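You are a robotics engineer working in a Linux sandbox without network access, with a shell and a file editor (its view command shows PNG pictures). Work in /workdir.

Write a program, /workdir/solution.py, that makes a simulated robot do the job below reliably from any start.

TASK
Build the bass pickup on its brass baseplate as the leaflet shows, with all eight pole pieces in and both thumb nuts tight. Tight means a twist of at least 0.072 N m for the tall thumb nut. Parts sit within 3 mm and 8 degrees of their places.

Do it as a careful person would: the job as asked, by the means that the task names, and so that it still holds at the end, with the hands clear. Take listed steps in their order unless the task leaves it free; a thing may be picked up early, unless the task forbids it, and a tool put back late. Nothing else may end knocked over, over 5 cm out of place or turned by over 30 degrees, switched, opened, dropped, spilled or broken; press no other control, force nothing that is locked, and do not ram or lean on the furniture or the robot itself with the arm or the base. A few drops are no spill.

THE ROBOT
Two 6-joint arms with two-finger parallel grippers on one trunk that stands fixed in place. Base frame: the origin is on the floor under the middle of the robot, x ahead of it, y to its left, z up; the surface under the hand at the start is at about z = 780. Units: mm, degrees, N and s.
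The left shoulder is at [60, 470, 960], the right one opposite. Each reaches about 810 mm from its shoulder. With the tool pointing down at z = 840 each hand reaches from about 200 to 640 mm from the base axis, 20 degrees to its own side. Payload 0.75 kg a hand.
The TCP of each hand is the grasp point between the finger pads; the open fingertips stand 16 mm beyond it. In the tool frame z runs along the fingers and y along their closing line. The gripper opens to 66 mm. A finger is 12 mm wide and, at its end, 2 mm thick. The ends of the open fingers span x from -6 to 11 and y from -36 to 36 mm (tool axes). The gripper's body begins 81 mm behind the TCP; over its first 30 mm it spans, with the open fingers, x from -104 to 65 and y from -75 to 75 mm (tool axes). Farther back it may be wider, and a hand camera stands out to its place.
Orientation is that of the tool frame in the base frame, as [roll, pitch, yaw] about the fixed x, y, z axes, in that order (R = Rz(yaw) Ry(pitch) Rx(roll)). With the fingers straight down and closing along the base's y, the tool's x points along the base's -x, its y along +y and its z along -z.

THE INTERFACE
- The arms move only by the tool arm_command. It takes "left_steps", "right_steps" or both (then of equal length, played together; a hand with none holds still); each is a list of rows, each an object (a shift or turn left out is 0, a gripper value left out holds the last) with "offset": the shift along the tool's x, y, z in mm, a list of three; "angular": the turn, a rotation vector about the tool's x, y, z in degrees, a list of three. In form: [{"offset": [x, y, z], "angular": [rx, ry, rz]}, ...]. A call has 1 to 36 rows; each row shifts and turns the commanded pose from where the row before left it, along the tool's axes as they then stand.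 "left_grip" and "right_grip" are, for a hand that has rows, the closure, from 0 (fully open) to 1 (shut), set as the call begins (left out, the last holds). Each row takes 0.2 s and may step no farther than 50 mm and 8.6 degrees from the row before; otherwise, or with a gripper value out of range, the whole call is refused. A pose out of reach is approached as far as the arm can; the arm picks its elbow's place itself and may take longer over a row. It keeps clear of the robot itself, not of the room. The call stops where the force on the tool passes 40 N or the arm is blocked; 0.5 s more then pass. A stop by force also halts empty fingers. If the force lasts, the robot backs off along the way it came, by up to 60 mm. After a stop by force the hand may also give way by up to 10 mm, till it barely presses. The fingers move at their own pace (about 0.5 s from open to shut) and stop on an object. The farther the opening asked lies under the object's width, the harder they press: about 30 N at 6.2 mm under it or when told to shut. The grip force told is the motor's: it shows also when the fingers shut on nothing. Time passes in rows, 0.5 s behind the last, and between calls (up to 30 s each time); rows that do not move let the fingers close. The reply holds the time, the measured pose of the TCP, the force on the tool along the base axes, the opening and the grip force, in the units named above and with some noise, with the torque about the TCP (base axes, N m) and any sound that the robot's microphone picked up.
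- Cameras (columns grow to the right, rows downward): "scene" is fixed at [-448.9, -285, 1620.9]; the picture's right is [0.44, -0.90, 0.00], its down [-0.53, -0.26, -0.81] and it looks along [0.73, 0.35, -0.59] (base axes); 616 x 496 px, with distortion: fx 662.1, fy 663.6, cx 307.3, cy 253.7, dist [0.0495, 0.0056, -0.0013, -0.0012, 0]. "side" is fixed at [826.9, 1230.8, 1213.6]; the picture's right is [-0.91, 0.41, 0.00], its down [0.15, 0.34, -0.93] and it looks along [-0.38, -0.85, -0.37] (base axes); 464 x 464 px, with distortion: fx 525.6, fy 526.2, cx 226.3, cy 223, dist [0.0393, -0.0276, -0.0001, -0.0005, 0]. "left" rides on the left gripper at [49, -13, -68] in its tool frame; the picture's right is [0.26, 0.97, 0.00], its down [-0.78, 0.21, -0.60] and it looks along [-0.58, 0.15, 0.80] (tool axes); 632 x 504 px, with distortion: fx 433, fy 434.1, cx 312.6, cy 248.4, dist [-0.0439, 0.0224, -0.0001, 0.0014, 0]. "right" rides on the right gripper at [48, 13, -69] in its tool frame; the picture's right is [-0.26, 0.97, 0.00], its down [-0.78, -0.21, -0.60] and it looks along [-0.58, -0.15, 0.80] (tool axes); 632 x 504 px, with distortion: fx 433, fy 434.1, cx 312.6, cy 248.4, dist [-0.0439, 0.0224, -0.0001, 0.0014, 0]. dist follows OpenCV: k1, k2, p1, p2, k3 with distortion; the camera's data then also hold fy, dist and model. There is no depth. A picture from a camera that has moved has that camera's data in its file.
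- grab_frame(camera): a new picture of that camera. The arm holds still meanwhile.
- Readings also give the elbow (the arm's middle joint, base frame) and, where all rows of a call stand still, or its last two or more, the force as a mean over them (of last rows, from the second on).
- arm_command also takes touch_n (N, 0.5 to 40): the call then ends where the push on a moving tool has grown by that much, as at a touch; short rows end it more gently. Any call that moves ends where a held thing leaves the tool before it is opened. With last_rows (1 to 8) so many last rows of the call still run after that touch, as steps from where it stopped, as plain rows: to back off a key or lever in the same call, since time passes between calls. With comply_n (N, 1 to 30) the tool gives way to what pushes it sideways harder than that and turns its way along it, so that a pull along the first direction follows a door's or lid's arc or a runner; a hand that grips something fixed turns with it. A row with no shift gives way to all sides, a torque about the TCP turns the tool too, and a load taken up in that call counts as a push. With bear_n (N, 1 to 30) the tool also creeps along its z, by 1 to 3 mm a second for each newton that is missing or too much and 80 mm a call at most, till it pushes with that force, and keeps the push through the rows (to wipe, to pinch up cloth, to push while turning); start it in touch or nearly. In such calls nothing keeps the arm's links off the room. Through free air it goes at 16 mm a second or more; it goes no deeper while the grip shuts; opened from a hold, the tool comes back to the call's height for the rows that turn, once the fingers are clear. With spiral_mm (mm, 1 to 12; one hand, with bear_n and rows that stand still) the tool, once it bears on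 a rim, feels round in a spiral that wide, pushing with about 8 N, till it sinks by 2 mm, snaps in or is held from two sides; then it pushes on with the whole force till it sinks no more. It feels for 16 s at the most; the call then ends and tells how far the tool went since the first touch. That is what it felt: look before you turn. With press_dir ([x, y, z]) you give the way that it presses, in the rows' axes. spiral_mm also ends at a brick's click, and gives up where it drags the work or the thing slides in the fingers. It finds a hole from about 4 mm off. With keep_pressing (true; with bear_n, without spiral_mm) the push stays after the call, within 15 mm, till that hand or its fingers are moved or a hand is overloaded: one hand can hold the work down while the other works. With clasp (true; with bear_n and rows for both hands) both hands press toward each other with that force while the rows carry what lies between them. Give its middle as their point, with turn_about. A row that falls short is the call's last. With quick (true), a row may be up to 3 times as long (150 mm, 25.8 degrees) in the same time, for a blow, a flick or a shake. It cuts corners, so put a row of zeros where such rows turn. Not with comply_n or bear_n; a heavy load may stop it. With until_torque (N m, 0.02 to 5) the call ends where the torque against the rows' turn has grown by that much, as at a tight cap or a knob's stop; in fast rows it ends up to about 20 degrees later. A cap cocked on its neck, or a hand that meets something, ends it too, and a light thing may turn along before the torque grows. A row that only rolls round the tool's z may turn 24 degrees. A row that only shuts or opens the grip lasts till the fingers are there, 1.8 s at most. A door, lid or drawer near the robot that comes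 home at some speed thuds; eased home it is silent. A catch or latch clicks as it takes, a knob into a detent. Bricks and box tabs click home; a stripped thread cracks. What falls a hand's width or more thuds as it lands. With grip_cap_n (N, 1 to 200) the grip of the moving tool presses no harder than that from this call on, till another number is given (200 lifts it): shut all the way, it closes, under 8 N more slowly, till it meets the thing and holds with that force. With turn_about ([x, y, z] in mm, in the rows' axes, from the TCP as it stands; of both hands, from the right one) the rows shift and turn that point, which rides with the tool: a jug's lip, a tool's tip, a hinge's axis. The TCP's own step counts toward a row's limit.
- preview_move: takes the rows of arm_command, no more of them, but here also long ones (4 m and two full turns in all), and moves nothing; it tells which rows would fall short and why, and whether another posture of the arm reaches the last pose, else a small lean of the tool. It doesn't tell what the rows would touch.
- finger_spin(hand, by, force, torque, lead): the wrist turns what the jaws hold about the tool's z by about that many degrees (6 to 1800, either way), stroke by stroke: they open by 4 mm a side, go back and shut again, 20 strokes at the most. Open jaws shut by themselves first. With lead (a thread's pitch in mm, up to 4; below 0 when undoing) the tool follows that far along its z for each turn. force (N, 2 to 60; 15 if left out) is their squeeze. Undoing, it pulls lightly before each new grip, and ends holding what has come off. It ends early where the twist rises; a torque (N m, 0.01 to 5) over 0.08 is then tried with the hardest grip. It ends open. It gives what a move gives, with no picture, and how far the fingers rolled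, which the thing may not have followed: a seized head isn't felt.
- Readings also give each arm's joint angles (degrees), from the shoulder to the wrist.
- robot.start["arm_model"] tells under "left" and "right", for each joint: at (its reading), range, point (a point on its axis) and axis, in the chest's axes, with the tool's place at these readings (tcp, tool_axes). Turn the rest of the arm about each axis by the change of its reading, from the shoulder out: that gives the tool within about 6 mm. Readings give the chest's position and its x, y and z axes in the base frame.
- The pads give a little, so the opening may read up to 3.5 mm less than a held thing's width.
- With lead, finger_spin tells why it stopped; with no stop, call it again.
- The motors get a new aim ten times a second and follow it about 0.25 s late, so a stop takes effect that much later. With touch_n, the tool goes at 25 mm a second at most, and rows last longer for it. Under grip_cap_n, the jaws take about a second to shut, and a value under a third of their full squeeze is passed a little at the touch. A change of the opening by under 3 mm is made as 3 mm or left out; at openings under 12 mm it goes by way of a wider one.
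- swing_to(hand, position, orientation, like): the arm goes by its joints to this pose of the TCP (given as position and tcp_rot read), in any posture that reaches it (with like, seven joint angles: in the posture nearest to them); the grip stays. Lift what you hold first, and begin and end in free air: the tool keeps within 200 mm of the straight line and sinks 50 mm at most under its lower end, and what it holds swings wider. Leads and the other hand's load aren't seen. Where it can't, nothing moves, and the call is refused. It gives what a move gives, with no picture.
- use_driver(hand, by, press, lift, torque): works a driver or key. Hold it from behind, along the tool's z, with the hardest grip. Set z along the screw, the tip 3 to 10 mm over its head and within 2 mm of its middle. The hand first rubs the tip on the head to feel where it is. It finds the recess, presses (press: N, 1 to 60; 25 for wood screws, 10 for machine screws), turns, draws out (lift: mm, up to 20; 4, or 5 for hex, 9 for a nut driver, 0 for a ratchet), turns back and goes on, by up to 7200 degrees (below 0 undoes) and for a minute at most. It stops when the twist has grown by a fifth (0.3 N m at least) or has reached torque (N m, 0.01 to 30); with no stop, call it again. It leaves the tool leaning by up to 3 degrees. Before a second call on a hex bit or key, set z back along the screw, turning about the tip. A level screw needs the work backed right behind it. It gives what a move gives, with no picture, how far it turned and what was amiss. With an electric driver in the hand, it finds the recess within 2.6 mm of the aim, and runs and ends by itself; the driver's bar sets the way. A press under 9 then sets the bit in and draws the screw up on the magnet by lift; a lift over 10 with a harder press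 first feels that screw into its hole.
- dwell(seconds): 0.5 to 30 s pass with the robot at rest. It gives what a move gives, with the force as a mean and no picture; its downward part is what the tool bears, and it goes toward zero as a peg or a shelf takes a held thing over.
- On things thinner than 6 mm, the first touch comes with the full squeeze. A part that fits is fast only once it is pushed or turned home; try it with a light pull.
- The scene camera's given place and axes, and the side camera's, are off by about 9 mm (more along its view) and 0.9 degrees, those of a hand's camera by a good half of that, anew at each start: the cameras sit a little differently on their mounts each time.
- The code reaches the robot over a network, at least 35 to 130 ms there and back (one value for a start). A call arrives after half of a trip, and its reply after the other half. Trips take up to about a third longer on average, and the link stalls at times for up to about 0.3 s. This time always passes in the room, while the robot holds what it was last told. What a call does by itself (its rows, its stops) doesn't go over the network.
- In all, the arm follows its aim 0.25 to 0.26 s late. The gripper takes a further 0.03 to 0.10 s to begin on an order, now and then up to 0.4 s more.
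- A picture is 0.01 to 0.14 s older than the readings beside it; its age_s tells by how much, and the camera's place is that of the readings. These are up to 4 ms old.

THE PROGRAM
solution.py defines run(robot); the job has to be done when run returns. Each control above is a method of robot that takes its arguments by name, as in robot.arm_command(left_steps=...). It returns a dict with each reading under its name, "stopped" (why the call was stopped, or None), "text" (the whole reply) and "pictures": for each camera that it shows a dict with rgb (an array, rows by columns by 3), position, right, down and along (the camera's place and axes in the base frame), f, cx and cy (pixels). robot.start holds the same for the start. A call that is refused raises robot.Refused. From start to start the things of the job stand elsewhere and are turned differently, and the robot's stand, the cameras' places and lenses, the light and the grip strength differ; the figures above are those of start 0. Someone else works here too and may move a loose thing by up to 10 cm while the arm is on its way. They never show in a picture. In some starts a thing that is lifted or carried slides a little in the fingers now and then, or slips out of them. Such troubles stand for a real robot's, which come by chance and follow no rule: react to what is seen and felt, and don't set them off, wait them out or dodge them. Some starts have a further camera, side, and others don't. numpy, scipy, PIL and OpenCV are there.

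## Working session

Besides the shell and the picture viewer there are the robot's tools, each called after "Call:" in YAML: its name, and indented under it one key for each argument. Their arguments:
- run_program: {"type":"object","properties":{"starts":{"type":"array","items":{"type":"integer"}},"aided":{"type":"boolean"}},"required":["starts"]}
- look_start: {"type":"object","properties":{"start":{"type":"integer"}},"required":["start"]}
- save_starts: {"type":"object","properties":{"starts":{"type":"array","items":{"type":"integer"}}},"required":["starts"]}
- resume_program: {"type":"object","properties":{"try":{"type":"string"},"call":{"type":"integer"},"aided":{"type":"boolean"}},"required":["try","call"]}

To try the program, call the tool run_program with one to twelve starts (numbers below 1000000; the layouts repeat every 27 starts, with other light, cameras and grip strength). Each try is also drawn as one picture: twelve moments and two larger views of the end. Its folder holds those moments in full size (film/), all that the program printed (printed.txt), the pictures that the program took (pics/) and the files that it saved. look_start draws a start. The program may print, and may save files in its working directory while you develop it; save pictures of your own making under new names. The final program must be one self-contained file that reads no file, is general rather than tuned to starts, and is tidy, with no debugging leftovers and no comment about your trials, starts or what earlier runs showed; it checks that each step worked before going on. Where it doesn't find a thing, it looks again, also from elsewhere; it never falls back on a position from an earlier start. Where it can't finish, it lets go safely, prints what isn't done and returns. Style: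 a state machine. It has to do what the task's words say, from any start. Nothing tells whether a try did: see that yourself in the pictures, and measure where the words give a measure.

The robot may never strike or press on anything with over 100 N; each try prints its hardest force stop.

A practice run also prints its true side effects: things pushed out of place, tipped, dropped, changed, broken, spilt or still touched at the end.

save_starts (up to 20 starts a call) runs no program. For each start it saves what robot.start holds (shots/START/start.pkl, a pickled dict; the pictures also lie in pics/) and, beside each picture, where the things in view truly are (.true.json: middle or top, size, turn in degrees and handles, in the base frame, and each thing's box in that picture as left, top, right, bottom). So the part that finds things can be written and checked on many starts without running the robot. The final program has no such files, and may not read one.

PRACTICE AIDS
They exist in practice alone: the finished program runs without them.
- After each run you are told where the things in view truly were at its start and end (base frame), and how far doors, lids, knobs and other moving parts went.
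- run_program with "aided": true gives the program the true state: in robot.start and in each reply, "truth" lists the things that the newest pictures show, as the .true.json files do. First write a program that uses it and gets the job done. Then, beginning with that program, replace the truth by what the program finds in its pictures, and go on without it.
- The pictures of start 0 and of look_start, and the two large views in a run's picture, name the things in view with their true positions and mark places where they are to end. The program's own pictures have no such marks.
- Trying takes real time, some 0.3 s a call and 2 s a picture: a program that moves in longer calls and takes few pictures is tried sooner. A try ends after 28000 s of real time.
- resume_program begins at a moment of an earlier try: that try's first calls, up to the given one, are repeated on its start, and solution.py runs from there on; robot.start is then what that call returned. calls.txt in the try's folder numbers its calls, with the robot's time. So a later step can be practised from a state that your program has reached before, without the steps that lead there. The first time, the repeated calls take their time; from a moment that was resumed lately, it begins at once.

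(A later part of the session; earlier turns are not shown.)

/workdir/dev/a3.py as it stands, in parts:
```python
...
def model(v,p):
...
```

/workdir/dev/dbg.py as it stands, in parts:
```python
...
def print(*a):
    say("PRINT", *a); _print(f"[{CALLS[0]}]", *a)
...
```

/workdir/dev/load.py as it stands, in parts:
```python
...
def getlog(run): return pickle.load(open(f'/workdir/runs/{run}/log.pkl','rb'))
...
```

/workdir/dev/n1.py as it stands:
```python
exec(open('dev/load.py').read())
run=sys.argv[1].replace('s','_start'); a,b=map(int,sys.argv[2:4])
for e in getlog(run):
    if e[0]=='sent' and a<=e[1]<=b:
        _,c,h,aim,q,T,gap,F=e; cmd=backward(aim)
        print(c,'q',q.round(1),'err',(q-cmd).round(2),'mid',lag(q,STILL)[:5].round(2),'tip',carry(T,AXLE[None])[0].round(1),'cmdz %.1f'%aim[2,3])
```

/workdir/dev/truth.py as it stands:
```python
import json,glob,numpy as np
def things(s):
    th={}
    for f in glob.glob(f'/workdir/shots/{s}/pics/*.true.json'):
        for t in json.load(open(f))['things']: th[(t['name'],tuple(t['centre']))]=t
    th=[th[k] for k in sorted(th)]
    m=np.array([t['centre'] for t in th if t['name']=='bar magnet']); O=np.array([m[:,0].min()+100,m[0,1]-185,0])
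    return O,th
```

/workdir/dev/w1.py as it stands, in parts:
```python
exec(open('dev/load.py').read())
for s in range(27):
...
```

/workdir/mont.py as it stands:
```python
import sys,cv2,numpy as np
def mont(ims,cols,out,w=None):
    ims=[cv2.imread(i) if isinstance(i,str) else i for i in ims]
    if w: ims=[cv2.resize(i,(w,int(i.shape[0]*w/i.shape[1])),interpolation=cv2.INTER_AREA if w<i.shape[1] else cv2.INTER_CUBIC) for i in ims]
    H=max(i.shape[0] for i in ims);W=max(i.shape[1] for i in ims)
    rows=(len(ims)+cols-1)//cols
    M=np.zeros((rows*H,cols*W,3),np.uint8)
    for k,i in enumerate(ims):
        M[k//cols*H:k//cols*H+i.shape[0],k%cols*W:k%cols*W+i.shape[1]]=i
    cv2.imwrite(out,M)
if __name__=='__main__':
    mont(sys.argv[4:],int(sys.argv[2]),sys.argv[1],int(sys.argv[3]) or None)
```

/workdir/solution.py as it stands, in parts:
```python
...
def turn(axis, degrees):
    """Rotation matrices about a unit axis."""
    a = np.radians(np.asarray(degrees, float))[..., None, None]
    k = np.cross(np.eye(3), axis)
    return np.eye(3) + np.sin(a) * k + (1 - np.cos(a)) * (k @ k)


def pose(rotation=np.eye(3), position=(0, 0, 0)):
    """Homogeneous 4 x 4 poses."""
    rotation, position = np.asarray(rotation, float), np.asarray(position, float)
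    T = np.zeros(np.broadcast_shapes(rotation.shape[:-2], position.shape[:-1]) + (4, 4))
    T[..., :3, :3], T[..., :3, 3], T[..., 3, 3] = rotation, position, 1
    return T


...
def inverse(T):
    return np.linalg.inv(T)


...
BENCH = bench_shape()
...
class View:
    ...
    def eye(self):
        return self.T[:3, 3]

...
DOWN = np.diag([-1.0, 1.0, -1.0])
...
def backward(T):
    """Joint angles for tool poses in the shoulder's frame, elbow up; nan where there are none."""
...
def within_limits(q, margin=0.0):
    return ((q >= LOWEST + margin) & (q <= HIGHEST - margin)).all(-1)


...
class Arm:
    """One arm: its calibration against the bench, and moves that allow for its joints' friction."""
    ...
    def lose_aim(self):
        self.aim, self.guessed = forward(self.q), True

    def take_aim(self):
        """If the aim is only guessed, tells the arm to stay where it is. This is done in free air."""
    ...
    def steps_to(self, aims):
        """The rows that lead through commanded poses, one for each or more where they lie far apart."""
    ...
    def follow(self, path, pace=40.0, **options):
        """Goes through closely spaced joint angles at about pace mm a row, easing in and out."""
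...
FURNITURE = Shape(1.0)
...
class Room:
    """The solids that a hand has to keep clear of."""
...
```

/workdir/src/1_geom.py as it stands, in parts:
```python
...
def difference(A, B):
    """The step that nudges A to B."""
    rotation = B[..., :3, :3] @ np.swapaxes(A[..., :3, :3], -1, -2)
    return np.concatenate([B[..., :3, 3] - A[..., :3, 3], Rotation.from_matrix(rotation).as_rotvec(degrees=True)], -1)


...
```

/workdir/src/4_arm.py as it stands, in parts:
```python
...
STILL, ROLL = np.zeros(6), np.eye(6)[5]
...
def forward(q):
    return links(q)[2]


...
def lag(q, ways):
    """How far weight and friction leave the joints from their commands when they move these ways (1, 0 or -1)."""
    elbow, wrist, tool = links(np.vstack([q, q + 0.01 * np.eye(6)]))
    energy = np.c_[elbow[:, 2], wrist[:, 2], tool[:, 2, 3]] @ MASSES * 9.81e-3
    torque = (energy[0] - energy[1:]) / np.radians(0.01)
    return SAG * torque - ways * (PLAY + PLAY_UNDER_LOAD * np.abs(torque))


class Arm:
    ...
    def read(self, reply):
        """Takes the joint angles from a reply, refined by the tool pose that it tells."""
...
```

```bash
cd /workdir && export OPENBLAS_NUM_THREADS=1; awk -F'[][]' '$2>=474 && $2<=492' runs/019_start7/log.txt | cut -c1-420; python dev/n1.py 019s7 470 479; cat dev/dbg.py | head -60
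```

```text
[475] 815s   move pace 12.0 miss [  1.88  12.16 -83.14   0.05  -0.04   0.92]
[475] 815s == inspect
[476] 815s view left ok=True share=0.95 trim=[ 0.07 -0.15  0.18  0.03  0.03 -0.02]
[476] 815s seated pole piece 6 [-0.16  0.13 -0.01 -0.12 -0.08 -0.  ] 0.94/34 first 0.94 truth (array([ 16.,  -4., 812.]), 18.0, 0)
[476] 815s route 0.2 0.0 21 21
[477] 819s   move pace 40.0 miss [  2.08  12.45 -84.39  -0.1    0.12   1.03]
[478] 819s view left ok=True share=0.99 trim=[-0.12 -0.15  0.04  0.04  0.04  0.09]
[478] 819s route 0.2 0.0 21 21
[479] 820s   move pace 40.0 miss [ -75.09  -32.65 -149.95   -3.54  -23.59   83.52]
[480] 820s view left ok=True share=0.98 trim=[-0.54 -0.25  0.06 -0.04  0.1   0.22]
[480] 820s seated pole piece 6 [ 0.17 -0.41 -0.02  0.19  0.11 -0.  ] 0.84/96 first 0.84 truth (array([ 16.,  -4., 812.]), 18.0, 0)
[480] 820s == choose
[480] 820s plan 1 5.3
[480] 820s == approach pole piece [ 88.3   44.59 802.18] left seat 1  lean 20 open 9.5/21.5 cpu 172
[480] 820s route 0.2 7.0 21 10
[481] 833s   move pace 40.0 miss [  48.66   55.3  -172.1   -39.43  -18.87   58.57]
[482] 833s view left ok=True share=0.97 trim=[-0.69 -0.3  -0.17  0.01  0.07  0.19]
[482] 833s seen pole piece [ 88.3   44.59 802.18] [-0.08  0.62 -0.  ] 0 deg 0.69/75
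[482] 833s == take
[483] 834s   move pace 9 miss [  53.78   50.57 -189.47  -39.69  -19.17   58.76]
[486] 838s home [ -6.89 -58.68  18.02] [-38.7  -19.19  51.5 ] lead [0.2  0.16 0.02] off 61.50
[489] 849s   move pace 9 miss [  18.34   13.49 -248.34   46.04  -17.22 -134.92]
[490] 850s arm_command {} -> left joints allow a turn about the tool's z of: [0.0, -340.0] | stops so far: 1, the hardest at 105 N | stopped in row 3 (left hand): the force on the tool passed its limit at 105 N (the readings are from after the stop); the commanded pose is now the measured one
[490] 850s PRINT setback in take: the left arm was stopped: stopped in row 3 (left hand): the force on the tool passed its limit at 105 N (the readings are from after the stop); the commanded pose is now the measured one
[490] 850s == recover
[491] 851s == choose
[491] 851s plan 1 5.4
[491] 851s == approach pole piece [ 87.26  82.8  802.13] left seat 1  lean 20 open 9.5/21.5 cpu 184
[492] 864s route 0.2 4.0 -7 21
470 q [-46.3  32.7  87.2   3.9  60.7  46.1] err [-1.23 -7.86 -4.02 -0.75 12.76 -0.19] mid [ 0.    1.18  0.33 -0.04 -0.01] tip [ 11.3   8.9 818.1] cmdz -210.0
471 q [-46.3  32.7  87.6   3.9  60.3  46. ] err [-1.24 -8.05 -3.89 -0.76 12.77 -0.23] mid [ 0.    1.17  0.33 -0.04 -0.01] tip [ 10.7   9.4 816.5] cmdz -212.3
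472 q [-46.3  32.7  87.6   3.9  60.2  46. ] err [-1.23 -8.23 -3.88 -0.77 12.85 -0.21] mid [ 0.    1.17  0.33 -0.04 -0.  ] tip [ 11.    9.2 816.4] cmdz -213.8
473 q [-46.3  32.7  87.6   3.9  60.1  46. ] err [-1.23 -7.91 -3.88 -0.75 12.49 -0.24] mid [ 0.    1.17  0.33 -0.04 -0.  ] tip [ 11.1   9.1 816.4] cmdz -211.3
474 q [-46.3  32.6  87.6   3.9  60.1  46. ] err [-1.23 -7.96 -3.86 -0.75 12.49 -0.24] mid [ 0.    1.17  0.33 -0.04 -0.  ] tip [ 11.1   9.2 816.7] cmdz -211.3
475 q [-47.5  25.5  73.6   3.8  81.2  45.8] err [ -1.18  -1.23 -10.56  -0.14  14.27  -0.18] mid [ 0.    1.15  0.37 -0.05 -0.  ] tip [  9.1  -3.  944.8] cmdz -65.4
477 q [-50.6  41.   46.5  17.9 110.5  53.8] err [ -1.03   0.26 -15.28   0.62  15.35   3.55] mid [ 0.    1.31  0.36 -0.21 -0.17] tip [ 24.8  14.2 964.2] cmdz -58.4
479 q [-51.2  47.4  23.1  20.8 125.7  59.6] err [  5.89  13.71 -48.78  12.65  39.58 102.05] mid [ 0.    1.34  0.34 -0.2  -0.14] tip [  26.9    7.6 1021.9] cmdz -58.0

# ---- dev overlay
import pickle, time, traceback, base64, zlib, io
np.set_printoptions(suppress=True, linewidth=220, precision=2)
LOG, TEXT, CALLS, T0, NOW = [], [], [0], time.time(), [0.0]
STARTS = {(384.5, 402.7, 1034.2): 0, (378.2, 174.0, 998.7): 1, (350.3, 408.3, 1103.3): 2, (335.7, 108.7, 998.5): 3, (364.7, 328.1, 1092.6): 4, (324.1, 264.6, 1128.6): 5, (322.2, 144.9, 1061.2): 6, (353.6, 363.4, 1064.6): 7, (273.5, 93.0, 1068.0): 8, (340.4, 92.3, 998.2): 9, (369.9, 193.3, 1027.2): 10, (369.8, 192.9, 998.6): 11, (325.0, 262.9, 1124.5): 12, (322.1, 145.0, 1037.5): 13, (345.3, 360.6, 1105.2): 14, (332.9, 346.5, 1104.3): 15, (260.5, 126.4, 1096.5): 16, (333.5, 115.8, 1024.0): 17, (316.3, 371.0, 1071.1): 18, (328.1, 131.0, 1047.3): 19, (308.6, 324.4, 1125.9): 20, (325.8, 135.7, 998.8): 21, (270.8, 101.2, 1075.1): 22, (332.8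, 118.7, 1038.8): 23, (276.9, 84.1, 1080.5): 24, (395.6, 290.2, 1080.4): 25, (340.4, 241.7, 1067.8): 26, (367.2, 464.7, 1025.6): 27, (262.8, 120.3, 1071.3): 28, (360.5, 420.3, 1045.3): 29, (343.3, 79.2, 997.9): 30, (334.5, 250.0, 1079.1): 31, (413.6, 329.3, 1035.9): 32, (322.1, 144.5, 998.6): 33, (384.5, 372.3, 1073.9): 34, (339.6, 94.4, 997.6): 35, (326.0, 135.6, 998.8): 36, (322.0, 145.2, 998.8): 37, (324.7, 138.5, 998.5): 38, (414.2, 355.7, 1077.4): 39}
def which(robot): return min(STARTS.items(), key=lambda kv: np.linalg.norm(np.array(kv[0]) - robot.start["left_position"]))[1]
class Counted:
    def __init__(self, robot): self._r, self.start, self.Refused = robot, robot.start, robot.Refused
    def __getattr__(self, name):
        def call(**kw):
            r = getattr(self._r, name)(**kw); CALLS[0] += 1; NOW[0] = r.get("time_s", NOW[0])
            if r.get("truth") and name == "grab_frame": LOG.append(("truth", CALLS[0], r["truth"]))
            if name not in ("arm_command", "grab_frame", "swing_to") or r.get("stopped") or "sound" in r.get("text", "") or set(kw) & {"bear_n", "until_torque", "touch_n"}:
                say(name, {k: v for k, v in kw.items() if "steps" not in k}, "->", " | ".join(l for l in r["text"].splitlines() if not l.startswith(("left_", "right_", "chest", "time_s", "truth")))[:500])
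            return r
        return call
def say(*a):
    TEXT.append(f"[{CALLS[0]}] {NOW[0]:.0f}s " + " ".join(map(str, a)))
def slim(view):
    return dict(call=view.call, hand=view.arm.hand, T=view.T, mount=view.mount, q=view.q, gap=view.gap, focal=view.focal, centre=view.centre, lens=view.lens)
def force(arm):
    r, h = arm.reply, arm.hand
    return f"F{np.array(r[h + '_wrist_force'])} gap {arm.gap} g {r[h + '_grip_force']}"
def truths(job, name, near=None):
    t = next((t[2] for t in LOG[::-1] if t[0] == "truth"), [])
    c = [(np.array(x["centre"]) - job.origin, x["yaw"], x["tilt"]) for x in t if name in x["name"]]
    return min(c, key=lambda c: np.linalg.norm(c[0] - near), default=None) if near is not None else c
def note(what, *a):
    if what == "view":
        v = a[0]; v.call, v.gap = CALLS[0], v.arm.gap
        LOG.append(("view", CALLS[0], slim(v)))
        say(f"view {v.arm.hand} ok={a[1]} share={getattr(v,'share',-1):.2f} trim={difference(v.arm.cameras(v.q, v.arm.errors), v.T)}")
    elif what == "state":
        job, state = a; name, t = state.__name__, job.transfer; JOB[:] = [job]
        say("==", name, *((t.part.kind.name, t.part.centre, t.arm.hand, "seat", t.seat, "makeshift" * t.makeshift, "lean %.0f" % angle(t.take.tool[:3, 2], -Z), "open %.1f/%.1f" % (t.take.width, t.take.opening), "cpu %.0f" % time.process_time()) if name == "approach" else ()))
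        if name == "approach": LOG.append(("parts", CALLS[0], [(p.kind.name, p.T, p.seat) for p in job.parts], t.take.tool))
        HOOK(job, name)
    elif what == "sent":
        arm = a[0]; LOG.append(("sent", CALLS[0], arm.hand, arm.aim, arm.q, arm.tool(), arm.gap, arm.reply[arm.hand + "_wrist_force"]))
    elif what == "move":
        arm, q, ways, pace = a; say(f"  move pace {pace} miss {difference(arm.tool(), arm.tool(q))}")
    elif what == "home":
        arm, T, way, points, lead, off = a; say("home", arm.misses(T, points).mean(0), difference(arm.tool(), T)[3:], "lead", lead - way, "off %.2f" % off)
    elif what == "keep":
        LOG.append((a[0], CALLS[0]) + a[1:])
    elif what == "stock":
        job = a[0]; say("stock", {k.name: n for k, n in job.missing().items() if n}); LOG.append(("stock", CALLS[0], [(p.kind.name, p.T, p.seat) for p in job.parts]))
    elif what == "held":
        name, before, fit, hand, arm = a; LOG.append(("held", CALLS[0], name, before, inverse(hand) @ fit.T))
        say("held", name, difference(shift(*PINCH), inverse(hand) @ fit.T @ inverse(before) @ shift(*PINCH)), f"{fit.share:.2f}/{fit.seen}", force(arm))
    elif what == "seen":
        part, found = a; LOG.append(("seen", CALLS[0], part.kind.name, part.T, found[0].T if found else part.T))
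        say("seen", part.kind.name, part.centre, *((found[0].centre - part.centre, "%.0f deg" % np.linalg.norm(difference(part.T, part.kind.nearest(found[0].T, part.T))[3:]), f"{found[0].fit.share:.2f}/{found[0].fit.seen}") if found else ("NONE",)))
    elif what == "seated":
        part, best, first = a; LOG.append(("seen", CALLS[0], part.kind.name, part.T, best.T))
        say("seated", part.kind.name, part.seat, difference(part.T, best.T), f"{best.share:.2f}/{best.seen} first {first.share:.2f}", "truth", truths(JOB[0], part.kind.name.split()[-1], part.centre))
    elif what == "put":
        t = a[0]; say("put seat", t.seat, t.target[:3, 3], "up", t.target[2, :3], "lean %.0f open %.1f drop %.1f" % (angle(t.put.tool[:3, 2], -Z), t.put.opening, t.put.drop))
    elif what == "stroke":
```

```bash
cd /workdir && cat src/5_room.py; sed -n 475,492p runs/019_start7/calls.txt | cut -c1-300
```

```text
# ---------------------------------------------------------------- keeping clear

def box(x0, x1, y0, y1, z0, z1):
    return Hull([(x, y, z) for x in (x0, x1) for y in (y0, y1) for z in (z0, z1)])


def wedge(side, y0, y1):
    return Hull([(x, y, z) for x, z in side for y in (y0, y1)])


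# The furniture round the bench: table, flight case, guitar, leaflet and its stand, valves, plug.
FURNITURE = Shape(1.0)
FURNITURE.hulls = [
    box(-180, 700, -900, 900, 700, TABLE_Z), box(127.5, 700, -149, 900, 700, 877.5), box(165, 700, -75, 900, 700, 938),
    wedge([(-142, 780), (-12, 1055), (62, 1055), (-100, 780)], 299, 800), wedge([(-100, 780), (40, 1020), (90, 780)], 360, 800),
    box(125, 180, -400, -345, 700, 872), box(136, 220, -275, -220, 700, 795)]
ZONE = (-168.0, 124.0, -304.0, 298.0)
SAFE = 24.0


def skin(corners, pitch):
    """Points over the faces of a solid with eight corners, listed like those of a box."""
    c = np.reshape(corners, (2, 2, 2, 3)).astype(float)
    ticks = [np.linspace(0, 1, 2 + int(np.linalg.norm(np.diff(c, axis=k), axis=-1).max() / pitch)) for k in range(3)]
    points = np.einsum("ia,jb,kc,abcd->ijkd", *[np.c_[1 - t, t] for t in ticks], c)
    outer = np.ones(points.shape[:3], bool)
    outer[1:-1, 1:-1, 1:-1] = False
    return points[outer]


def balls(points, radius):
    return np.c_[points, np.full(len(points), float(radius))]


def finger_balls():
    """One finger as balls (centre and radius), closer together near its tip."""
    tip, root = FINGER[:4] + np.outer([0, 1.3, 0, 1.3], Y), FINGER[4:]
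    return np.vstack([balls(skin([tip + a * (root - tip), tip + b * (root - tip)], pitch), radius)
                      for a, b, pitch, radius in ((0, 0.1, 2.2, 0.3), (0.14, 0.3, 3.5, 0.5), (0.4, 1, 10, 3))] +
                     [balls(skin(KNUCKLE, 20), 4)])


FINGER_BALLS = finger_balls()
BODY_BALLS = np.vstack([balls(skin(box(*extent).corners, pitch), radius) for extent, pitch, radius in (
    ((-23, 23, -75, 75, -120, -81), 14, 3), ((-104, -40, -23, 23, -140, -97), 14, 3),
    ((23, 64, -24, 24, -90, -59), 14, 3), ((-24, 24, -32, 32, -200, -120), 24, 6))])


def hand_balls(gap):
    finger = FINGER_BALLS + [0, gap / 2, 0, 0]
    return np.vstack([finger, finger * [1, -1, 1, 1], BODY_BALLS])


HAND_CORNERS = hand_balls(10)[ConvexHull(hand_balls(10)[:, :3]).vertices, :3]


def moved(T, cloud):
    return np.concatenate([carry(T, cloud[:, :3]), np.broadcast_to(cloud[:, 3:], T.shape[:-2] + (len(cloud), 1))], -1).reshape(-1, 4)


class Room:
    """The solids that a hand has to keep clear of."""

    def __init__(self, hulls):
        self.hulls = hulls
        self.low, self.high = np.array([h.low for h in hulls]), np.array([h.high for h in hulls])

    def clearance(self, cloud, enough):
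        """The smallest distance between the balls and the solids, up to enough."""
        low, high = cloud[:, :3] - cloud[:, 3:], cloud[:, :3] + cloud[:, 3:]
        for k in np.flatnonzero(((self.low < high.max(0) + enough) & (self.high > low.min(0) - enough)).all(1)):
            near = cloud[low[:, 2] < self.high[k, 2] + enough]
            near = near[(np.abs(near[:, :2] - (self.low[k, :2] + self.high[k, :2]) / 2) - near[:, 3:]
                         < (self.high[k, :2] - self.low[k, :2]) / 2 + enough).all(1)]
            if len(near):
                enough = min(enough, (self.hulls[k].distance(near[:, :3]) - near[:, 3]).min())
        return enough

    def arm_clearance(self, arm, q, cloud, enough):
        """The same for a forearm and for balls that ride on its tool, at one or more postures."""
        elbow, wrist, _ = links(np.atleast_2d(q) + arm.errors[:6])
        forearm = carry(arm.base(), np.linspace(elbow, wrist, 8).reshape(-1, 3))
        return self.clearance(np.vstack([moved(arm.tool(q), cloud), balls(forearm, 48)]), enough)

    def route(self, arm, goal, cloud, rng):
        """Joint angles from where the arm is to the goal, raised and bent so that the room widens away from both ends."""
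        ends = np.array([arm.q, goal])
        first, last = (self.arm_clearance(arm, q, cloud, SAFE) - 3 for q in ends)
        detours = [np.outer([rise, rise], -np.eye(6)[1]) for rise in (0, 2, 4, 7, 11, 16, 22, 30)]
        detours += [rng.normal(-np.eye(6)[1], [0.6, 0.6, 1, 1, 1, 0], (2, 6)) * size for size in np.linspace(4, 25, 80)]
        for widening, detour in itertools.product((0.2, 0.08, 0), detours):
            corners = [arm.q, *np.clip(ends + detour, np.minimum(LOWEST, ends), np.maximum(HIGHEST, ends)), goal]
            path = np.vstack([arm.q] + [np.linspace(a, b, 2 + int(np.abs(b - a).max() / 2))[1:] for a, b in zip(corners, corners[1:])])
            gone = np.r_[0, np.cumsum(np.linalg.norm(np.diff(forward(path)[:, :3, 3], axis=0), axis=1))]
            needed = np.minimum(np.minimum(first + widening * gone, last + widening * (gone[-1] - gone)), SAFE - 3)
            if all(self.arm_clearance(arm, path[k], cloud, needed[k]) >= needed[k] for k in np.argsort(needed)):
                note("route", widening, np.abs(detour).max().round(), round(first), round(last))  #dev
                return path
        raise Setback(f"the {arm.hand} arm has no free way")


def grid(region, pitch):
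    x0, x1, y0, y1 = region
    x, y = np.meshgrid(*[np.linspace(a, b, 1 + int(round((b - a) / pitch))) for a, b in ((x0, x1), (y0, y1))])
    return np.c_[x.ravel(), y.ravel()]


def around(point, reach):
    """The part of the work zone near a point."""
    return (max(ZONE[0], point[0] - reach), min(ZONE[1], point[0] + reach),
            max(ZONE[2], point[1] - reach), min(ZONE[3], point[1] + reach))


def viewpoints(arms, room, region, distance, rng):
    """A few postures of the arms from which each spot of the region is seen twice.

    An arm that is not calibrated yet also gets postures that tell its errors apart.
    """
    size = max(region[1] - region[0], region[3] - region[2])
    spots = at_height(grid(region, np.clip(size / 8, 2, 20)), 800)
    cloud, options = hand_balls(FULL_GAP), []
    for arm in arms:
        n = 3000
        R = turn(Z, rng.uniform(-180, 180, n)) @ DOWN @ turn(X, rng.uniform(-15, 15, n)) @ turn(Y, rng.uniform(-5, 35, n))
        aim = arm.mount[:3, 3] + np.outer(distance * rng.uniform(0.8, 1.15, n), arm.mount[:3, :3] @ unit(Z - 0.15 * Y))
        postures = arm.joints(pose(R, spots[rng.integers(len(spots), size=n)] - (R @ aim[..., None])[..., 0]))
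        for q in postures[within_limits(postures, 6)][:160]:
            if room.arm_clearance(arm, q, cloud, 25) >= 25:
                view = arm.foresee(q)
                sharp = np.clip(2.6 - 1.4 * np.linalg.norm(spots - view.eye, axis=1) / distance, 0, 1)
                steep = np.clip((58 - angle(view.eye - spots, Z)) / 15, 0, 1)
                J = slopes(lambda errors: arm.cameras(q, errors), arm.errors) / np.repeat([1.0, 0.2], 3)[:, None]
                options.append((arm, q, view.sees(spots, [(FURNITURE, np.eye(4))], 3) * sharp * steep, J.T @ J, view.eye))
    needs, known, chosen = np.full(len(spots), 2.0), {arm: np.linalg.inv(arm.covariance) for arm in arms}, []

    def gain(option):
        arm, _, seen, information, eye = option
        learned = np.linalg.slogdet(known[arm] + information)[1] - np.linalg.slogdet(known[arm])[1]
        fresh = min([1] + [0.6 + 0.4 * np.linalg.norm(eye - other[4]) / distance for other in chosen])
        return fresh * (np.minimum(needs, seen) * needs).mean() + 0.02 * max(learned - 4, 0)

    while options and len(chosen) < 16:
        best = max(range(len(options)), key=lambda k: gain(options[k]))
        if gain(options[best]) < 0.012:
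            break
        chosen.append(options.pop(best))
        arm, _, seen, information, _ = chosen[-1]
        needs, known[arm] = np.maximum(needs - seen, 0), known[arm] + information
    return [option[:2] for option in chosen]
475 815.0 s arm_command
476 815.1 s grab_frame
477 818.9 s arm_command
478 819.0 s grab_frame
479 820.4 s arm_command
480 820.5 s grab_frame
481 832.7 s arm_command
482 833.0 s grab_frame
483 834.4 s arm_command
484 836.0 s arm_command
485 837.0 s arm_command
486 837.8 s arm_command
487 845.6 s arm_command
488 847.6 s arm_command
489 849.2 s arm_command
490 850.4 s arm_command
491 851.4 s arm_command
492 863.5 s swing_to
```

```bash
cd /workdir && export OPENBLAS_NUM_THREADS=1; cat > dev/n2.py <<'E'
exec(open('dev/load.py').read())
# calls after which the arm is far from its aim
for a in sys.argv[1:]:
    run=a.replace('s','_start'); out=[]; last=0; D=[]
    for e in getlog(run):
        if e[0]=='sent':
            _,c,h,aim,q,T,gap,F=e; d=difference(aim,forward(q-lag(q,STILL))); m=np.linalg.norm(d[:3]); r=np.linalg.norm(d[3:]); D.append((m,r))
            if (m>16 or r>5) and not last: out.append('%d:%s'%(c,d.round().astype(int).tolist()))
            last=m>16 or r>5
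    D=np.array(D); print(a,np.percentile(D,[50,90,99],axis=0).T.round(1).tolist(),*out[:8])
E
python dev/n2.py 019s7 019s9 019s10 019s18 018s2 018s3 018s6 018s26 016s19 016s24 016s8
```

```text
019s7 [[8.6, 90.9, 97.6], [0.8, 1.2, 1.9]] 208:[1, -5, 22, 0, 0, 0] 630:[4, 4, 17, 1, -1, 0] 642:[2, 4, 18, 1, -1, 0] 676:[5, 1, 16, 1, -1, 0] 681:[3, 4, 19, 2, -1, 0] 781:[3, 4, 16, 1, -1, 0] 935:[-4, 1, -18, -1, 0, 1]
019s9 [[10.8, 15.4, 18.6], [1.0, 1.5, 1.9]] 69:[3, -4, 16, -1, -1, 0] 108:[4, -5, 20, -2, -1, 0] 150:[1, -4, 16, -1, -1, 0] 197:[-4, 0, -16, -1, 1, 0] 235:[-3, -1, -16, -1, 1, 0] 386:[1, 7, 16, 1, -1, 0] 402:[-3, -2, -18, -1, 1, 0] 487:[1, 7, 18, 1, -2, 0]
019s10 [[6.8, 11.8, 15.1], [0.7, 1.1, 1.4]] 211:[6, -4, 16, -1, -1, 0] 309:[3, -4, 16, -1, -1, 0] 346:[0, -4, 17, -1, -1, 0] 372:[2, 5, 19, 1, -1, 0] 376:[2, 5, 22, 1, -2, 1] 432:[0, -3, 16, -1, -1, 0] 454:[4, 2, 15, 1, -1, 0] 456:[4, 1, 16, 1, -1, 0]
019s18 [[8.1, 11.2, 17.0], [0.8, 1.2, 1.6]] 357:[1, 4, 20, 1, -1, 0] 361:[0, -2, -20, -1, 1, -1] 380:[1, 3, 17, 1, -1, 0] 385:[3, 4, 25, 2, -1, 0] 410:[3, 1, 17, 1, 0, 0]
018s2 [[9.6, 12.4, 15.3], [1.0, 1.4, 1.9]] 284:[6, -1, 17, -1, -1, 0] 462:[5, 2, 16, 1, -1, 0] 678:[3, 0, 16, 1, -1, 0]
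018s3 [[9.5, 12.9, 19.4], [0.9, 1.3, 1.8]] 417:[0, -2, 17, -1, -1, 0] 522:[4, 2, 20, 1, -1, 0] 535:[1, 0, 20, 1, -1, 0] 568:[7, 0, 16, 1, -1, 0] 603:[5, 4, 17, 1, -1, 0] 639:[5, 0, 21, 1, -1, 0] 675:[3, 2, 17, 1, -1, 0] 696:[-16, 8, -9, -1, 1, 1]
018s6 [[9.6, 13.3, 16.4], [0.9, 1.3, 1.9]] 86:[1, -4, 17, -1, 0, 0] 128:[4, -2, 16, -1, -1, 0] 149:[3, -1, 18, -1, -1, 0] 155:[-4, 1, -16, 1, 1, 0] 168:[5, -3, 19, -1, -1, 0] 174:[6, 11, -21, 2, 1, 1] 260:[2, 5, 16, 1, -1, 0] 507:[-3, -3, -16, -1, 1, 0]
018s26 [[9.3, 12.1, 14.6], [0.9, 1.2, 1.6]] 359:[5, -1, 15, -1, -1, 0] 422:[4, -4, 16, -1, -1, 0] 713:[1, -4, 16, -1, -1, 0] 855:[3, -3, 17, -1, -1, 0]
016s19 [[9.2, 12.8, 16.1], [0.9, 1.3, 1.6]] 95:[4, -2, 16, -1, -1, 0] 99:[3, -4, 15, -1, -1, 0] 389:[1, 2, 16, 1, -1, 0] 451:[1, 4, 16, 1, -1, 0] 455:[0, 6, 18, 2, -1, 0] 506:[3, 3, 17, 1, -1, 0] 614:[0, -4, 16, -1, -1, 0] 670:[3, 1, 16, 1, 0, 0]
016s24 [[9.5, 12.7, 16.3], [1.0, 1.3, 2.0]] 122:[1, -3, 17, -1, -1, 0] 181:[7, 3, 16, 2, -2, -1] 378:[-21, 11, -11, -1, 2, 1] 433:[4, -2, 16, -1, -1, 0] 437:[4, -4, 18, -2, -1, 0] 477:[4, 3, 15, 1, -1, 0] 734:[4, -5, 18, -2, -1, 1]
016s8 [[8.8, 12.2, 15.0], [0.9, 1.3, 1.6]] 181:[5, -1, 16, -1, -1, 0] 183:[8, 0, 14, -1, -1, 1]
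```

```bash
cd /workdir && export OPENBLAS_NUM_THREADS=1; python dev/n1.py 019s7 200 232 | cut -c1-200; awk -F'[][]' '$2>=203 && $2<=215' runs/019_start7/log.txt | cut -c1-260
```

```text
200 q [-47.   28.   97.1  -2.9  48.4  49.7] err [-0.13  0.04 -0.07  0.09  0.38 -0.36] mid [0.   1.1  0.32 0.02 0.06] tip [-10.9  -3.7 813.4] cmdz -134.0
201 q [-47.   28.1  97.5  -3.   48.   49.9] err [-0.15  0.15  0.31 -0.03 -0.03 -0.17] mid [0.   1.1  0.32 0.02 0.06] tip [-12.1  -3.  810.9] cmdz -134.0
202 q [-46.4  22.9  96.8  -2.3  54.   49.5] err [-0.16  1.86  0.86  0.05 -0.33  0.12] mid [0.   1.06 0.34 0.02 0.06] tip [-12.7   4.6 854. ] cmdz -74.5
204 q [-39.3 -18.6 154.   24.4  41.2 133.4] err [ 0.1   0.43 -0.01 -0.27  0.23  0.22] mid [ 0.    0.28  0.27 -0.14  0.01] tip [-138.4  262.8  843.7] cmdz -99.7
206 q [-38.1 -14.1 154.8  26.8  35.8 131.2] err [-0.37 -0.84 -0.28 -0.73  1.13  0.64] mid [ 0.    0.32  0.25 -0.12  0.  ] tip [-133.1  263.6  826.6] cmdz -121.4
207 q [-38.1 -14.1 154.8  26.8  35.8 131.2] err [-0.69 -2.42 -0.9  -2.31  3.18  2.22] mid [ 0.    0.32  0.25 -0.12  0.  ] tip [-133.2  263.6  826.6] cmdz -128.2
208 q [-38.1 -14.1 154.8  26.9  35.8 131.2] err [-1.18 -4.78 -1.59 -4.83  5.96  4.73] mid [ 0.    0.32  0.25 -0.12  0.  ] tip [-133.2  263.8  826.5] cmdz -137.5
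209 q [-38.1 -14.1 154.8  26.9  35.8 131.2] err [-1.79 -7.84 -2.28 -8.77  9.27  8.6 ] mid [ 0.    0.32  0.25 -0.12  0.  ] tip [-133.3  263.8  826.4] cmdz -148.7
210 q [-38.  -14.  154.9  26.9  35.8 131.2] err [-1.71 -7.7  -2.24 -8.75  9.25  8.63] mid [ 0.    0.32  0.25 -0.12  0.  ] tip [-133.6  264.4  825.8] cmdz -148.7
211 q [-39.4 -25.5 148.4  20.4  53.2 139.3] err [-1.13 -3.84 -2.83 -2.17  7.63  2.26] mid [ 0.    0.25  0.33 -0.17  0.02] tip [-135.6  260.3  887. ] cmdz -80.9
212 q [-41.7 -24.  150.5  21.5  50.1 135.4] err [-1.89 -5.36 -3.33 -2.95  8.86  2.41] mid [ 0.    0.25  0.31 -0.17  0.01] tip [-141.6  256.2  873.4] cmdz -100.5
214 q [-40.4 -19.1 151.6  23.5  44.7 133.6] err [-1.87 -6.34 -3.04 -4.93  9.1   4.59] mid [ 0.    0.29  0.29 -0.15  0.  ] tip [-135.6  257.4  853.6] cmdz -121.1
215 q [-38.9 -13.4 154.3  27.7  36.8 129.4] err [ -2.75  -9.51  -2.69 -11.51  11.23  10.53] mid [ 0.    0.33  0.25 -0.13 -0.01] tip [-133.5  263.7  826.3] cmdz -155.0
216 q [-38.9 -13.3 154.4  27.8  36.6 129.4] err [ -3.23 -12.01  -3.01 -15.92  13.44  14.98] mid [ 0.    0.33  0.25 -0.13 -0.01] tip [-133.4  263.7  825.6] cmdz -163.9
217 q [-38.9 -13.3 154.4  27.8  36.6 129.4] err [ -3.85 -15.19  -3.31 -22.46  16.01  21.4 ] mid [ 0.    0.33  0.24 -0.13 -0.01] tip [-133.5  263.8  825.6] cmdz -174.2
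218 q [-38.8 -13.2 154.4  27.9  36.5 129.5] err [ -3.75 -15.07  -3.28 -22.4   15.93  21.47] mid [ 0.    0.33  0.24 -0.13 -0.01] tip [-133.5  264.3  825.1] cmdz -174.2
219 q [-42.2 -27.5 144.1  19.5  60.9 139. ] err [-3.2  -6.48 -6.66 -3.94 14.46  3.54] mid [ 0.    0.24  0.34 -0.19  0.01] tip [-139.1  252.4  912.6] cmdz -80.5
220 q [-43.7 -26.8 146.5  20.2  58.  136.1] err [-3.43 -8.82 -6.88 -5.13 15.96  4.68] mid [ 0.    0.24  0.33 -0.19  0.01] tip [-144.3  251.   899.6] cmdz -100.3
222 q [-42.  -22.9 148.6  21.1  51.5 136. ] err [ -3.49 -10.2   -6.04  -7.28  15.99   6.69] mid [ 0.    0.27  0.31 -0.17  0.01] tip [-138.1  251.5  877.8] cmdz -121.3
223 q [-37.8 -13.6 154.3  27.6  36.6 131.2] err [ -3.88 -17.01  -3.65 -26.92  17.42  26.44] mid [ 0.    0.33  0.25 -0.13 -0.01] tip [-131.3  266.3  826.9] cmdz -179.3
224 q [-37.7 -13.4 154.4  27.8  36.2 131.2] err [ -3.78 -20.45  -3.74 -36.7   18.99  36.91] mid [ 0.    0.33  0.25 -0.13 -0.01] tip [-130.9  266.4  826. ] cmdz -190.5
225 q [-37.7 -13.4 154.4  27.8  36.2 131.2] err [ -3.79 -24.52  -3.78 -49.88  20.34  50.63] mid [ 0.    0.33  0.25 -0.13 -0.01] tip [-131.   266.5  826. ] cmdz -202.8
226 q [-37.7 -13.2 154.4  27.8  36.2 131.1] err [ -3.78 -24.29  -3.74 -49.88  20.35  50.52] mid [ 0.    0.33  0.24 -0.13 -0.01] tip [-131.6  267.   825.1] cmdz -202.8
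227 q [-41.4 -29.8 140.   18.5  66.5 142.7] err [ -3.46  -8.85 -10.76  -4.83  20.42   5.54] mid [ 0.    0.23  0.36 -0.2   0.02] tip [-135.7  252.6  940. ] cmdz -80.6
228 q [-40.1 -25.7 139.5  18.7  62.6 -37.8] err [ -3.59 -11.25 -10.39  -6.45  21.6    6.96] mid [ 0.    0.28  0.35 -0.19  0.02] tip [-123.3  246.4  928.3] cmdz -99.0
230 q [-38.6 -23.7 142.3  18.9  56.6 -37.5] err [ -3.74 -13.77  -9.16  -9.28  22.38   9.46] mid [ 0.    0.3   0.34 -0.18  0.03] tip [-118.   247.1  907.8] cmdz -120.2
231 q [-33.6  -9.5 151.5  28.   33.7 -45.8] err [ -3.93 -23.24  -2.99 -50.8   18.75  50.43] mid [ 0.    0.39  0.24 -0.12  0.01] tip [-108.6  265.7  822.7] cmdz -207.3
232 q [-33.4  -7.7 152.2  30.   31.4 -47.7] err [ -3.69 -23.73  -2.22 -57.2   16.68  57.25] mid [ 0.    0.41  0.23 -0.11  0.  ] tip [-108.4  267.2  814.4] cmdz -214.9
[203] 371s view left ok=True share=0.93 trim=[ 0.03 -0.31  0.27  0.06  0.02 -0.01]
[203] 371s seated coil 0 [ 1.03 -0.15  0.57 -0.23 -0.43  0.36] 0.97/195 first 0.97 truth (array([ -5., -15., 808.]), -90.0, 0)
[203] 371s == choose
[203] 371s == approach coil [-93.14 264.2  799.05] left seat None makeshift lean 14 open 22.7/34.7 cpu 67
[203] 371s route 0.2 0.0 21 16
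[204] 377s   move pace 40.0 miss [-0.51 -0.95 -0.26 -0.08 -0.03  0.07]
[205] 377s view left ok=True share=0.76 trim=[-0.05  0.23  0.    0.    0.   -0.  ]
[205] 377s seen coil [-93.14 264.2  799.05] [-0.04  0.27 -0.05] 0 deg 1.00/64
[205] 377s == take
[206] 379s   move pace 9 miss [-0.37  0.69 -3.89  0.11  0.21 -0.  ]
[209] 382s home [  0.74   1.75 -11.08] [0.06 0.19 0.02] lead [-0.09  0.05 -0.01] off 1.74
[209] 382s PRINT setback in take: something is in the way of the left hand
[209] 382s == recover
[211] 384s   move pace 12.0 miss [  1.89   4.09 -27.63  -0.1   -0.24   0.5 ]
[211] 384s == choose
[211] 384s == approach coil [-93.18 264.47 799.  ] left seat None makeshift lean 14 open 22.7/34.7 cpu 69
[211] 384s route 0.2 0.0 21 14
[212] 387s   move pace 40.0 miss [  2.74   5.82 -29.96   0.01   0.06   0.35]
[213] 387s view left ok=True share=0.77 trim=[-0.26  0.09 -0.1   0.01  0.01 -0.04]
[213] 387s seen coil [-93.18 264.47 799.  ] [-0.02  0.26 -0.03] 1 deg 0.99/100
[213] 387s == take
[214] 390s   move pace 9 miss [  1.99   6.54 -30.95   0.35  -0.12   0.23]
```

```bash
cd /workdir && cat build.sh dev/x8.py; sed -n 60,120p dev/dbg.py; cat > dev/x9.py <<'E'

def run(robot):
    O = np.array([380.0, 130, 0])
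    arm = Arm(robot, "left", O)
    arm.take_aim()
    room = Room(FURNITURE.hulls + BENCH.hulls)
    q0 = np.array([-39.3, -18.6, 154., 24.4, 41.2, 133.4])
    arm.follow(np.linspace(arm.q, np.array([-39.3, -30, 140., 20, 66, 133.4]), 60))
    arm.follow(np.linspace(arm.q, q0, 30))
    def rows(steps): return [{"offset": s[:3].tolist(), "angular": s[3:].tolist()} for s in steps]
    def text(r): return " | ".join(l for l in r["text"].splitlines() if not l.startswith(("left_", "right_", "chest", "time_s", "truth")))
    steps = arm.steps_to([pose(arm.aim[:3, :3], arm.aim[:3, 3] - 10 * k * Z) for k in (1, 2, 3, 4)])
    r = robot.preview_move(left_steps=rows(steps)); print(list(r), text(r))
    r = robot.arm_command(left_steps=rows(steps)); print(list(r), r["stopped"], text(r))
    arm.read(r); print(arm.q)
    arm.lose_aim(); arm.take_aim()
    arm.follow(np.linspace(arm.q, np.array([-39.3, -30, 130., 0, 66, 0]), 60))
    rng = np.random.default_rng(0); out = []
    while len(out) < 700:
        R = turn(np.array([np.cos(a := rng.uniform(0, 6.3)), np.sin(a), 0]), rng.uniform(0, 55)) @ turn(Z, rng.uniform(-180, 180)) @ DOWN
        T = pose(R, np.array([rng.uniform(205, 330), rng.uniform(50, 490), rng.uniform(795, 880)]))
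        q = backward(inverse(arm.shoulder) @ T)
        if not within_limits(q, 2): continue
        step = difference(np.eye(4), inverse(arm.aim) @ forward(q))
        try: t = text(robot.preview_move(left_steps=rows([step])))
        except robot.Refused as e: t = "REFUSED " + str(e)
        out.append((q, t))
    import pickle; pickle.dump(out, open("probe.pkl", "wb"))
    pickle.dump(robot.start["arm_model"], open("model.pkl", "wb"))
E
./build.sh dev/x9.py; tail -5 solution.py
```

```text
#!/bin/bash
# build.sh final | build.sh dev/experiment.py
cd /workdir
if [ "$1" = final ]; then cat src/*.py | grep -v '#dev$' > solution.py; else cat src/*.py dev/dbg.py "$@" > solution.py; fi
python -m py_compile solution.py && wc -l solution.py
def experiment(robot):
    Job(robot).run()
    elif what == "stroke":
        job = a[0]; arm, middle, span = job.strokes
        say("stroke %.0f" % job.rolled(), "total %.0f" % job.nut.turned, arm.misses(middle @ pose(turn(Z, job.rolled() - span / 2)), AXLE[None])[0], force(arm), *["twist %.2f" % t for t in a[1:]], *(["truth", truths(job, "nut", job.nut.centre)] if LOG[-1][0] == "view" else []))
    elif what == "miss":
        say(a[0], a[1], force(a[2]))
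    elif what in ("candidate", "states"):
        pass
    else:
        say(what, *a)
JOB = []
def HOOK(job, name): pass
_print = print
def print(*a):
    say("PRINT", *a); _print(f"[{CALLS[0]}]", *a)
def run(robot):
    try:
        experiment(Counted(robot))
    except Exception:
        _print(traceback.format_exc()[-900:]); say(traceback.format_exc())
    pickle.dump(LOG, open("log.pkl", "wb")); open("log.txt", "w").write("\n".join(TEXT) + "\n")
    _print("calls", CALLS[0], "t %.0f" % NOW[0], "cpu %.0f" % time.process_time(), "wall %.0f" % (time.time() - T0))
2267 solution.py
        try: t = text(robot.preview_move(left_steps=rows([step])))
        except robot.Refused as e: t = "REFUSED " + str(e)
        out.append((q, t))
    import pickle; pickle.dump(out, open("probe.pkl", "wb"))
    pickle.dump(robot.start["arm_model"], open("model.pkl", "wb"))
```

Call:
run_program:
  starts: [7]
  aided: true

```text
start 7: the program ran to its end; ended at 75 s after 707 calls; force stops 0; side effects: none; picture: runs/020_start7/film.png
truly, at the start (base frame, mm): bar magnet middle [280.0, 315.0, 801.0], turned -90.0 degrees; pickup coil middle [465.0, 102.0, 798.0], turned -88.0 degrees; bar magnet middle [325.0, 315.0, 801.0], turned -90.0 degrees; pickup coil middle [287.0, 394.0, 798.0], turned -4.0 degrees; pole piece middle [331.0, 235.0, 802.0], turned -54.0 degrees; pole piece middle [239.0, -139.0, 790.0], turned 82.0 degrees; pole piece middle [480.0, -43.0, 790.0], turned -180.0 degrees; pole piece middle [235.0, 198.0, 790.0], turned 78.0 degrees; pole piece middle [468.0, 175.0, 802.0], turned 31.0 degrees; pole piece middle [258.0, 165.0, 802.0], turned 148.0 degrees; pole piece middle [467.0, 213.0, 802.0], turned 165.0 degrees; pole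 piece middle [281.0, 218.0, 802.0], turned -31.0 degrees; pickup cover middle [469.0, -130.0, 798.0], turned 40.0 degrees; tall thumb nut middle [308.0, 120.0, 800.0], turned 65.0 degrees; tall thumb nut middle [262.0, 52.0, 800.0], turned 4.0 degrees; pickup baseplate middle [380.0, 130.0, 800.0], turned -90.0 degrees
truly, at the end (base frame, mm): bar magnet middle [280.0, 315.0, 801.0], turned -90.0 degrees; pickup coil middle [465.0, 102.0, 798.0], turned -88.0 degrees; bar magnet middle [325.0, 315.0, 801.0], turned -90.0 degrees; pickup coil middle [287.0, 394.0, 798.0], turned -4.0 degrees; pole piece middle [331.0, 235.0, 802.0], turned -54.0 degrees; pole piece middle [239.0, -139.0, 790.0], turned 82.0 degrees; pole piece middle [480.0, -43.0, 790.0], turned -180.0 degrees; pole piece middle [235.0, 198.0, 790.0], turned 78.0 degrees; pole piece middle [468.0, 175.0, 802.0], turned 31.0 degrees; pole piece middle [258.0, 165.0, 802.0], turned 148.0 degrees; pole piece middle [467.0, 213.0, 802.0], turned 165.0 degrees; pole piece middle [281.0, 218.0, 802.0], turned -31.0 degrees; pickup cover middle [469.0, -130.0, 798.0], turned 40.0 degrees; tall thumb nut middle [308.0, 120.0, 800.0], turned 65.0 degrees; tall thumb nut middle [262.0, 52.0, 800.0], turned 4.0 degrees; pickup baseplate middle [380.0, 130.0, 800.0], turned -90.0 degrees
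[0] ['stopped', 'text', 'left hand would fall short', 'truth', 'pictures'] left hand would fall short: row 2, 3, 4 (row 2: the arm would meet the robot's body; short by 5.0 mm and 0.0 degrees; no clear posture reaches the last pose from here; it does with the tool turned by [-8.0, 12.0, 0.0] degrees about the base axes)
[0] ['stopped', 'text', 'time_s', 'left_position', 'left_tcp_rot', 'left_wrist_force', 'left_wrist_torque', 'left_finger_gap', 'left_grip_force', 'left_joint angles', 'left_elbow', 'left hand out of reach, approached as far as the arm can', 'right_position', 'right_tcp_rot', 'right_wrist_force', 'right_wrist_torque', 'right_finger_gap', 'right_grip_force', 'right_joint angles', 'right_elbow', "left joints allow a turn about the tool's z of", 'chest position', 'chest axes', 'truth', 'pictures'] None left hand out of reach, approached as far as the arm can: row 2 (row 2: the arm would meet the robot's body; short by 5.0 mm and 0.0 degrees) | left joints allow a turn about the tool's z of: [40.0, -300.0]
[0] [-38.73 -15.21 155.06  26.77  37.09 131.07]
```

```bash
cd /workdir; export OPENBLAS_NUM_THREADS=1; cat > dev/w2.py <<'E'
exec(open('dev/load.py').read())
import collections,re
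P=pickle.load(open('runs/020_start7/probe.pkl','rb'))
print(collections.Counter(re.sub(r'-?[\d.]+','N',t)[:150] for q,t in P).most_common())
M=pickle.load(open('runs/020_start7/model.pkl','rb')); print({k:(v if k!='joints' else [(j['range']) for j in v]) for k,v in M['left'].items()})
E
python dev/w2.py | cut -c1-1500
```

```text
[('every row is in reach', 557), ("left hand would fall short: row N (row N: the arm would meet the robot's body; short by N mm and N degrees; no clear posture reaches the last pose fro", 59), ('left hand would fall short: row N (row N: joint N at its end (N is at the shoulder); short by N mm and N degrees; another posture of the arm reaches t', 42), ('left hand would fall short: row N (row N: the arm would meet the other arm; short by N mm and N degrees; no clear posture reaches the last pose from h', 18), ('left hand would fall short: row N (row N: joint N at its end (N is at the shoulder); short by N mm and N degrees; no clear posture reaches the last po', 16), ("left hand would fall short: row N (row N: the arm can't take that pose from this posture; short by N mm and N degrees; another posture of the arm reac", 4), ('left hand would fall short: row N (row N: the arm would meet the other arm; short by N mm and N degrees; another posture of the arm reaches the last p', 3), ("left hand would fall short: row N (row N: the arm can't take that pose from this posture; short by N mm and N degrees; no clear posture reaches the la", 1)]
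{'at': [19.93, -8.37, 0.01, 98.63, 0.05, 90.59, 19.83], 'range': [[-175.0, 175.0], [-104.0, 70.0], [0.0, 0.0], [2.0, 178.0], [-175.0, 175.0], [-105.0, 126.0], [-175.0, 175.0]], 'point': [[60.0, 470.0, -48.0], [60.0, 470.0, 0.0], [60.0, 470.0, 0.0], [74.3, 464.8, 305.5], [262.4, 396.6, 304.5], [356.4, 362.5, 304.1], [354.9, 363.0, 199.4]], 'axis': [[0.0, 0.0, -1.0], [0.3409, 0.9401, 0.0], [0.0, 0.0, 0.0], [0.3409, 0.9401, 0.0], [-0.9401, 0.3409, 0.0046], [0.3409, 0.9401, -0.0009], [0.0144, -0.0043, 0.9999]], 'slides': [False, False, False, False, False, False, False], 'tcp': [353.6, 363.4, 104.4], 'tool_axes': [[-0.9999, 0.0011, 0.0136], [0.0011, 1.0, 0.0043], [-0.0136, 0.0043, -0.9999]]}
```

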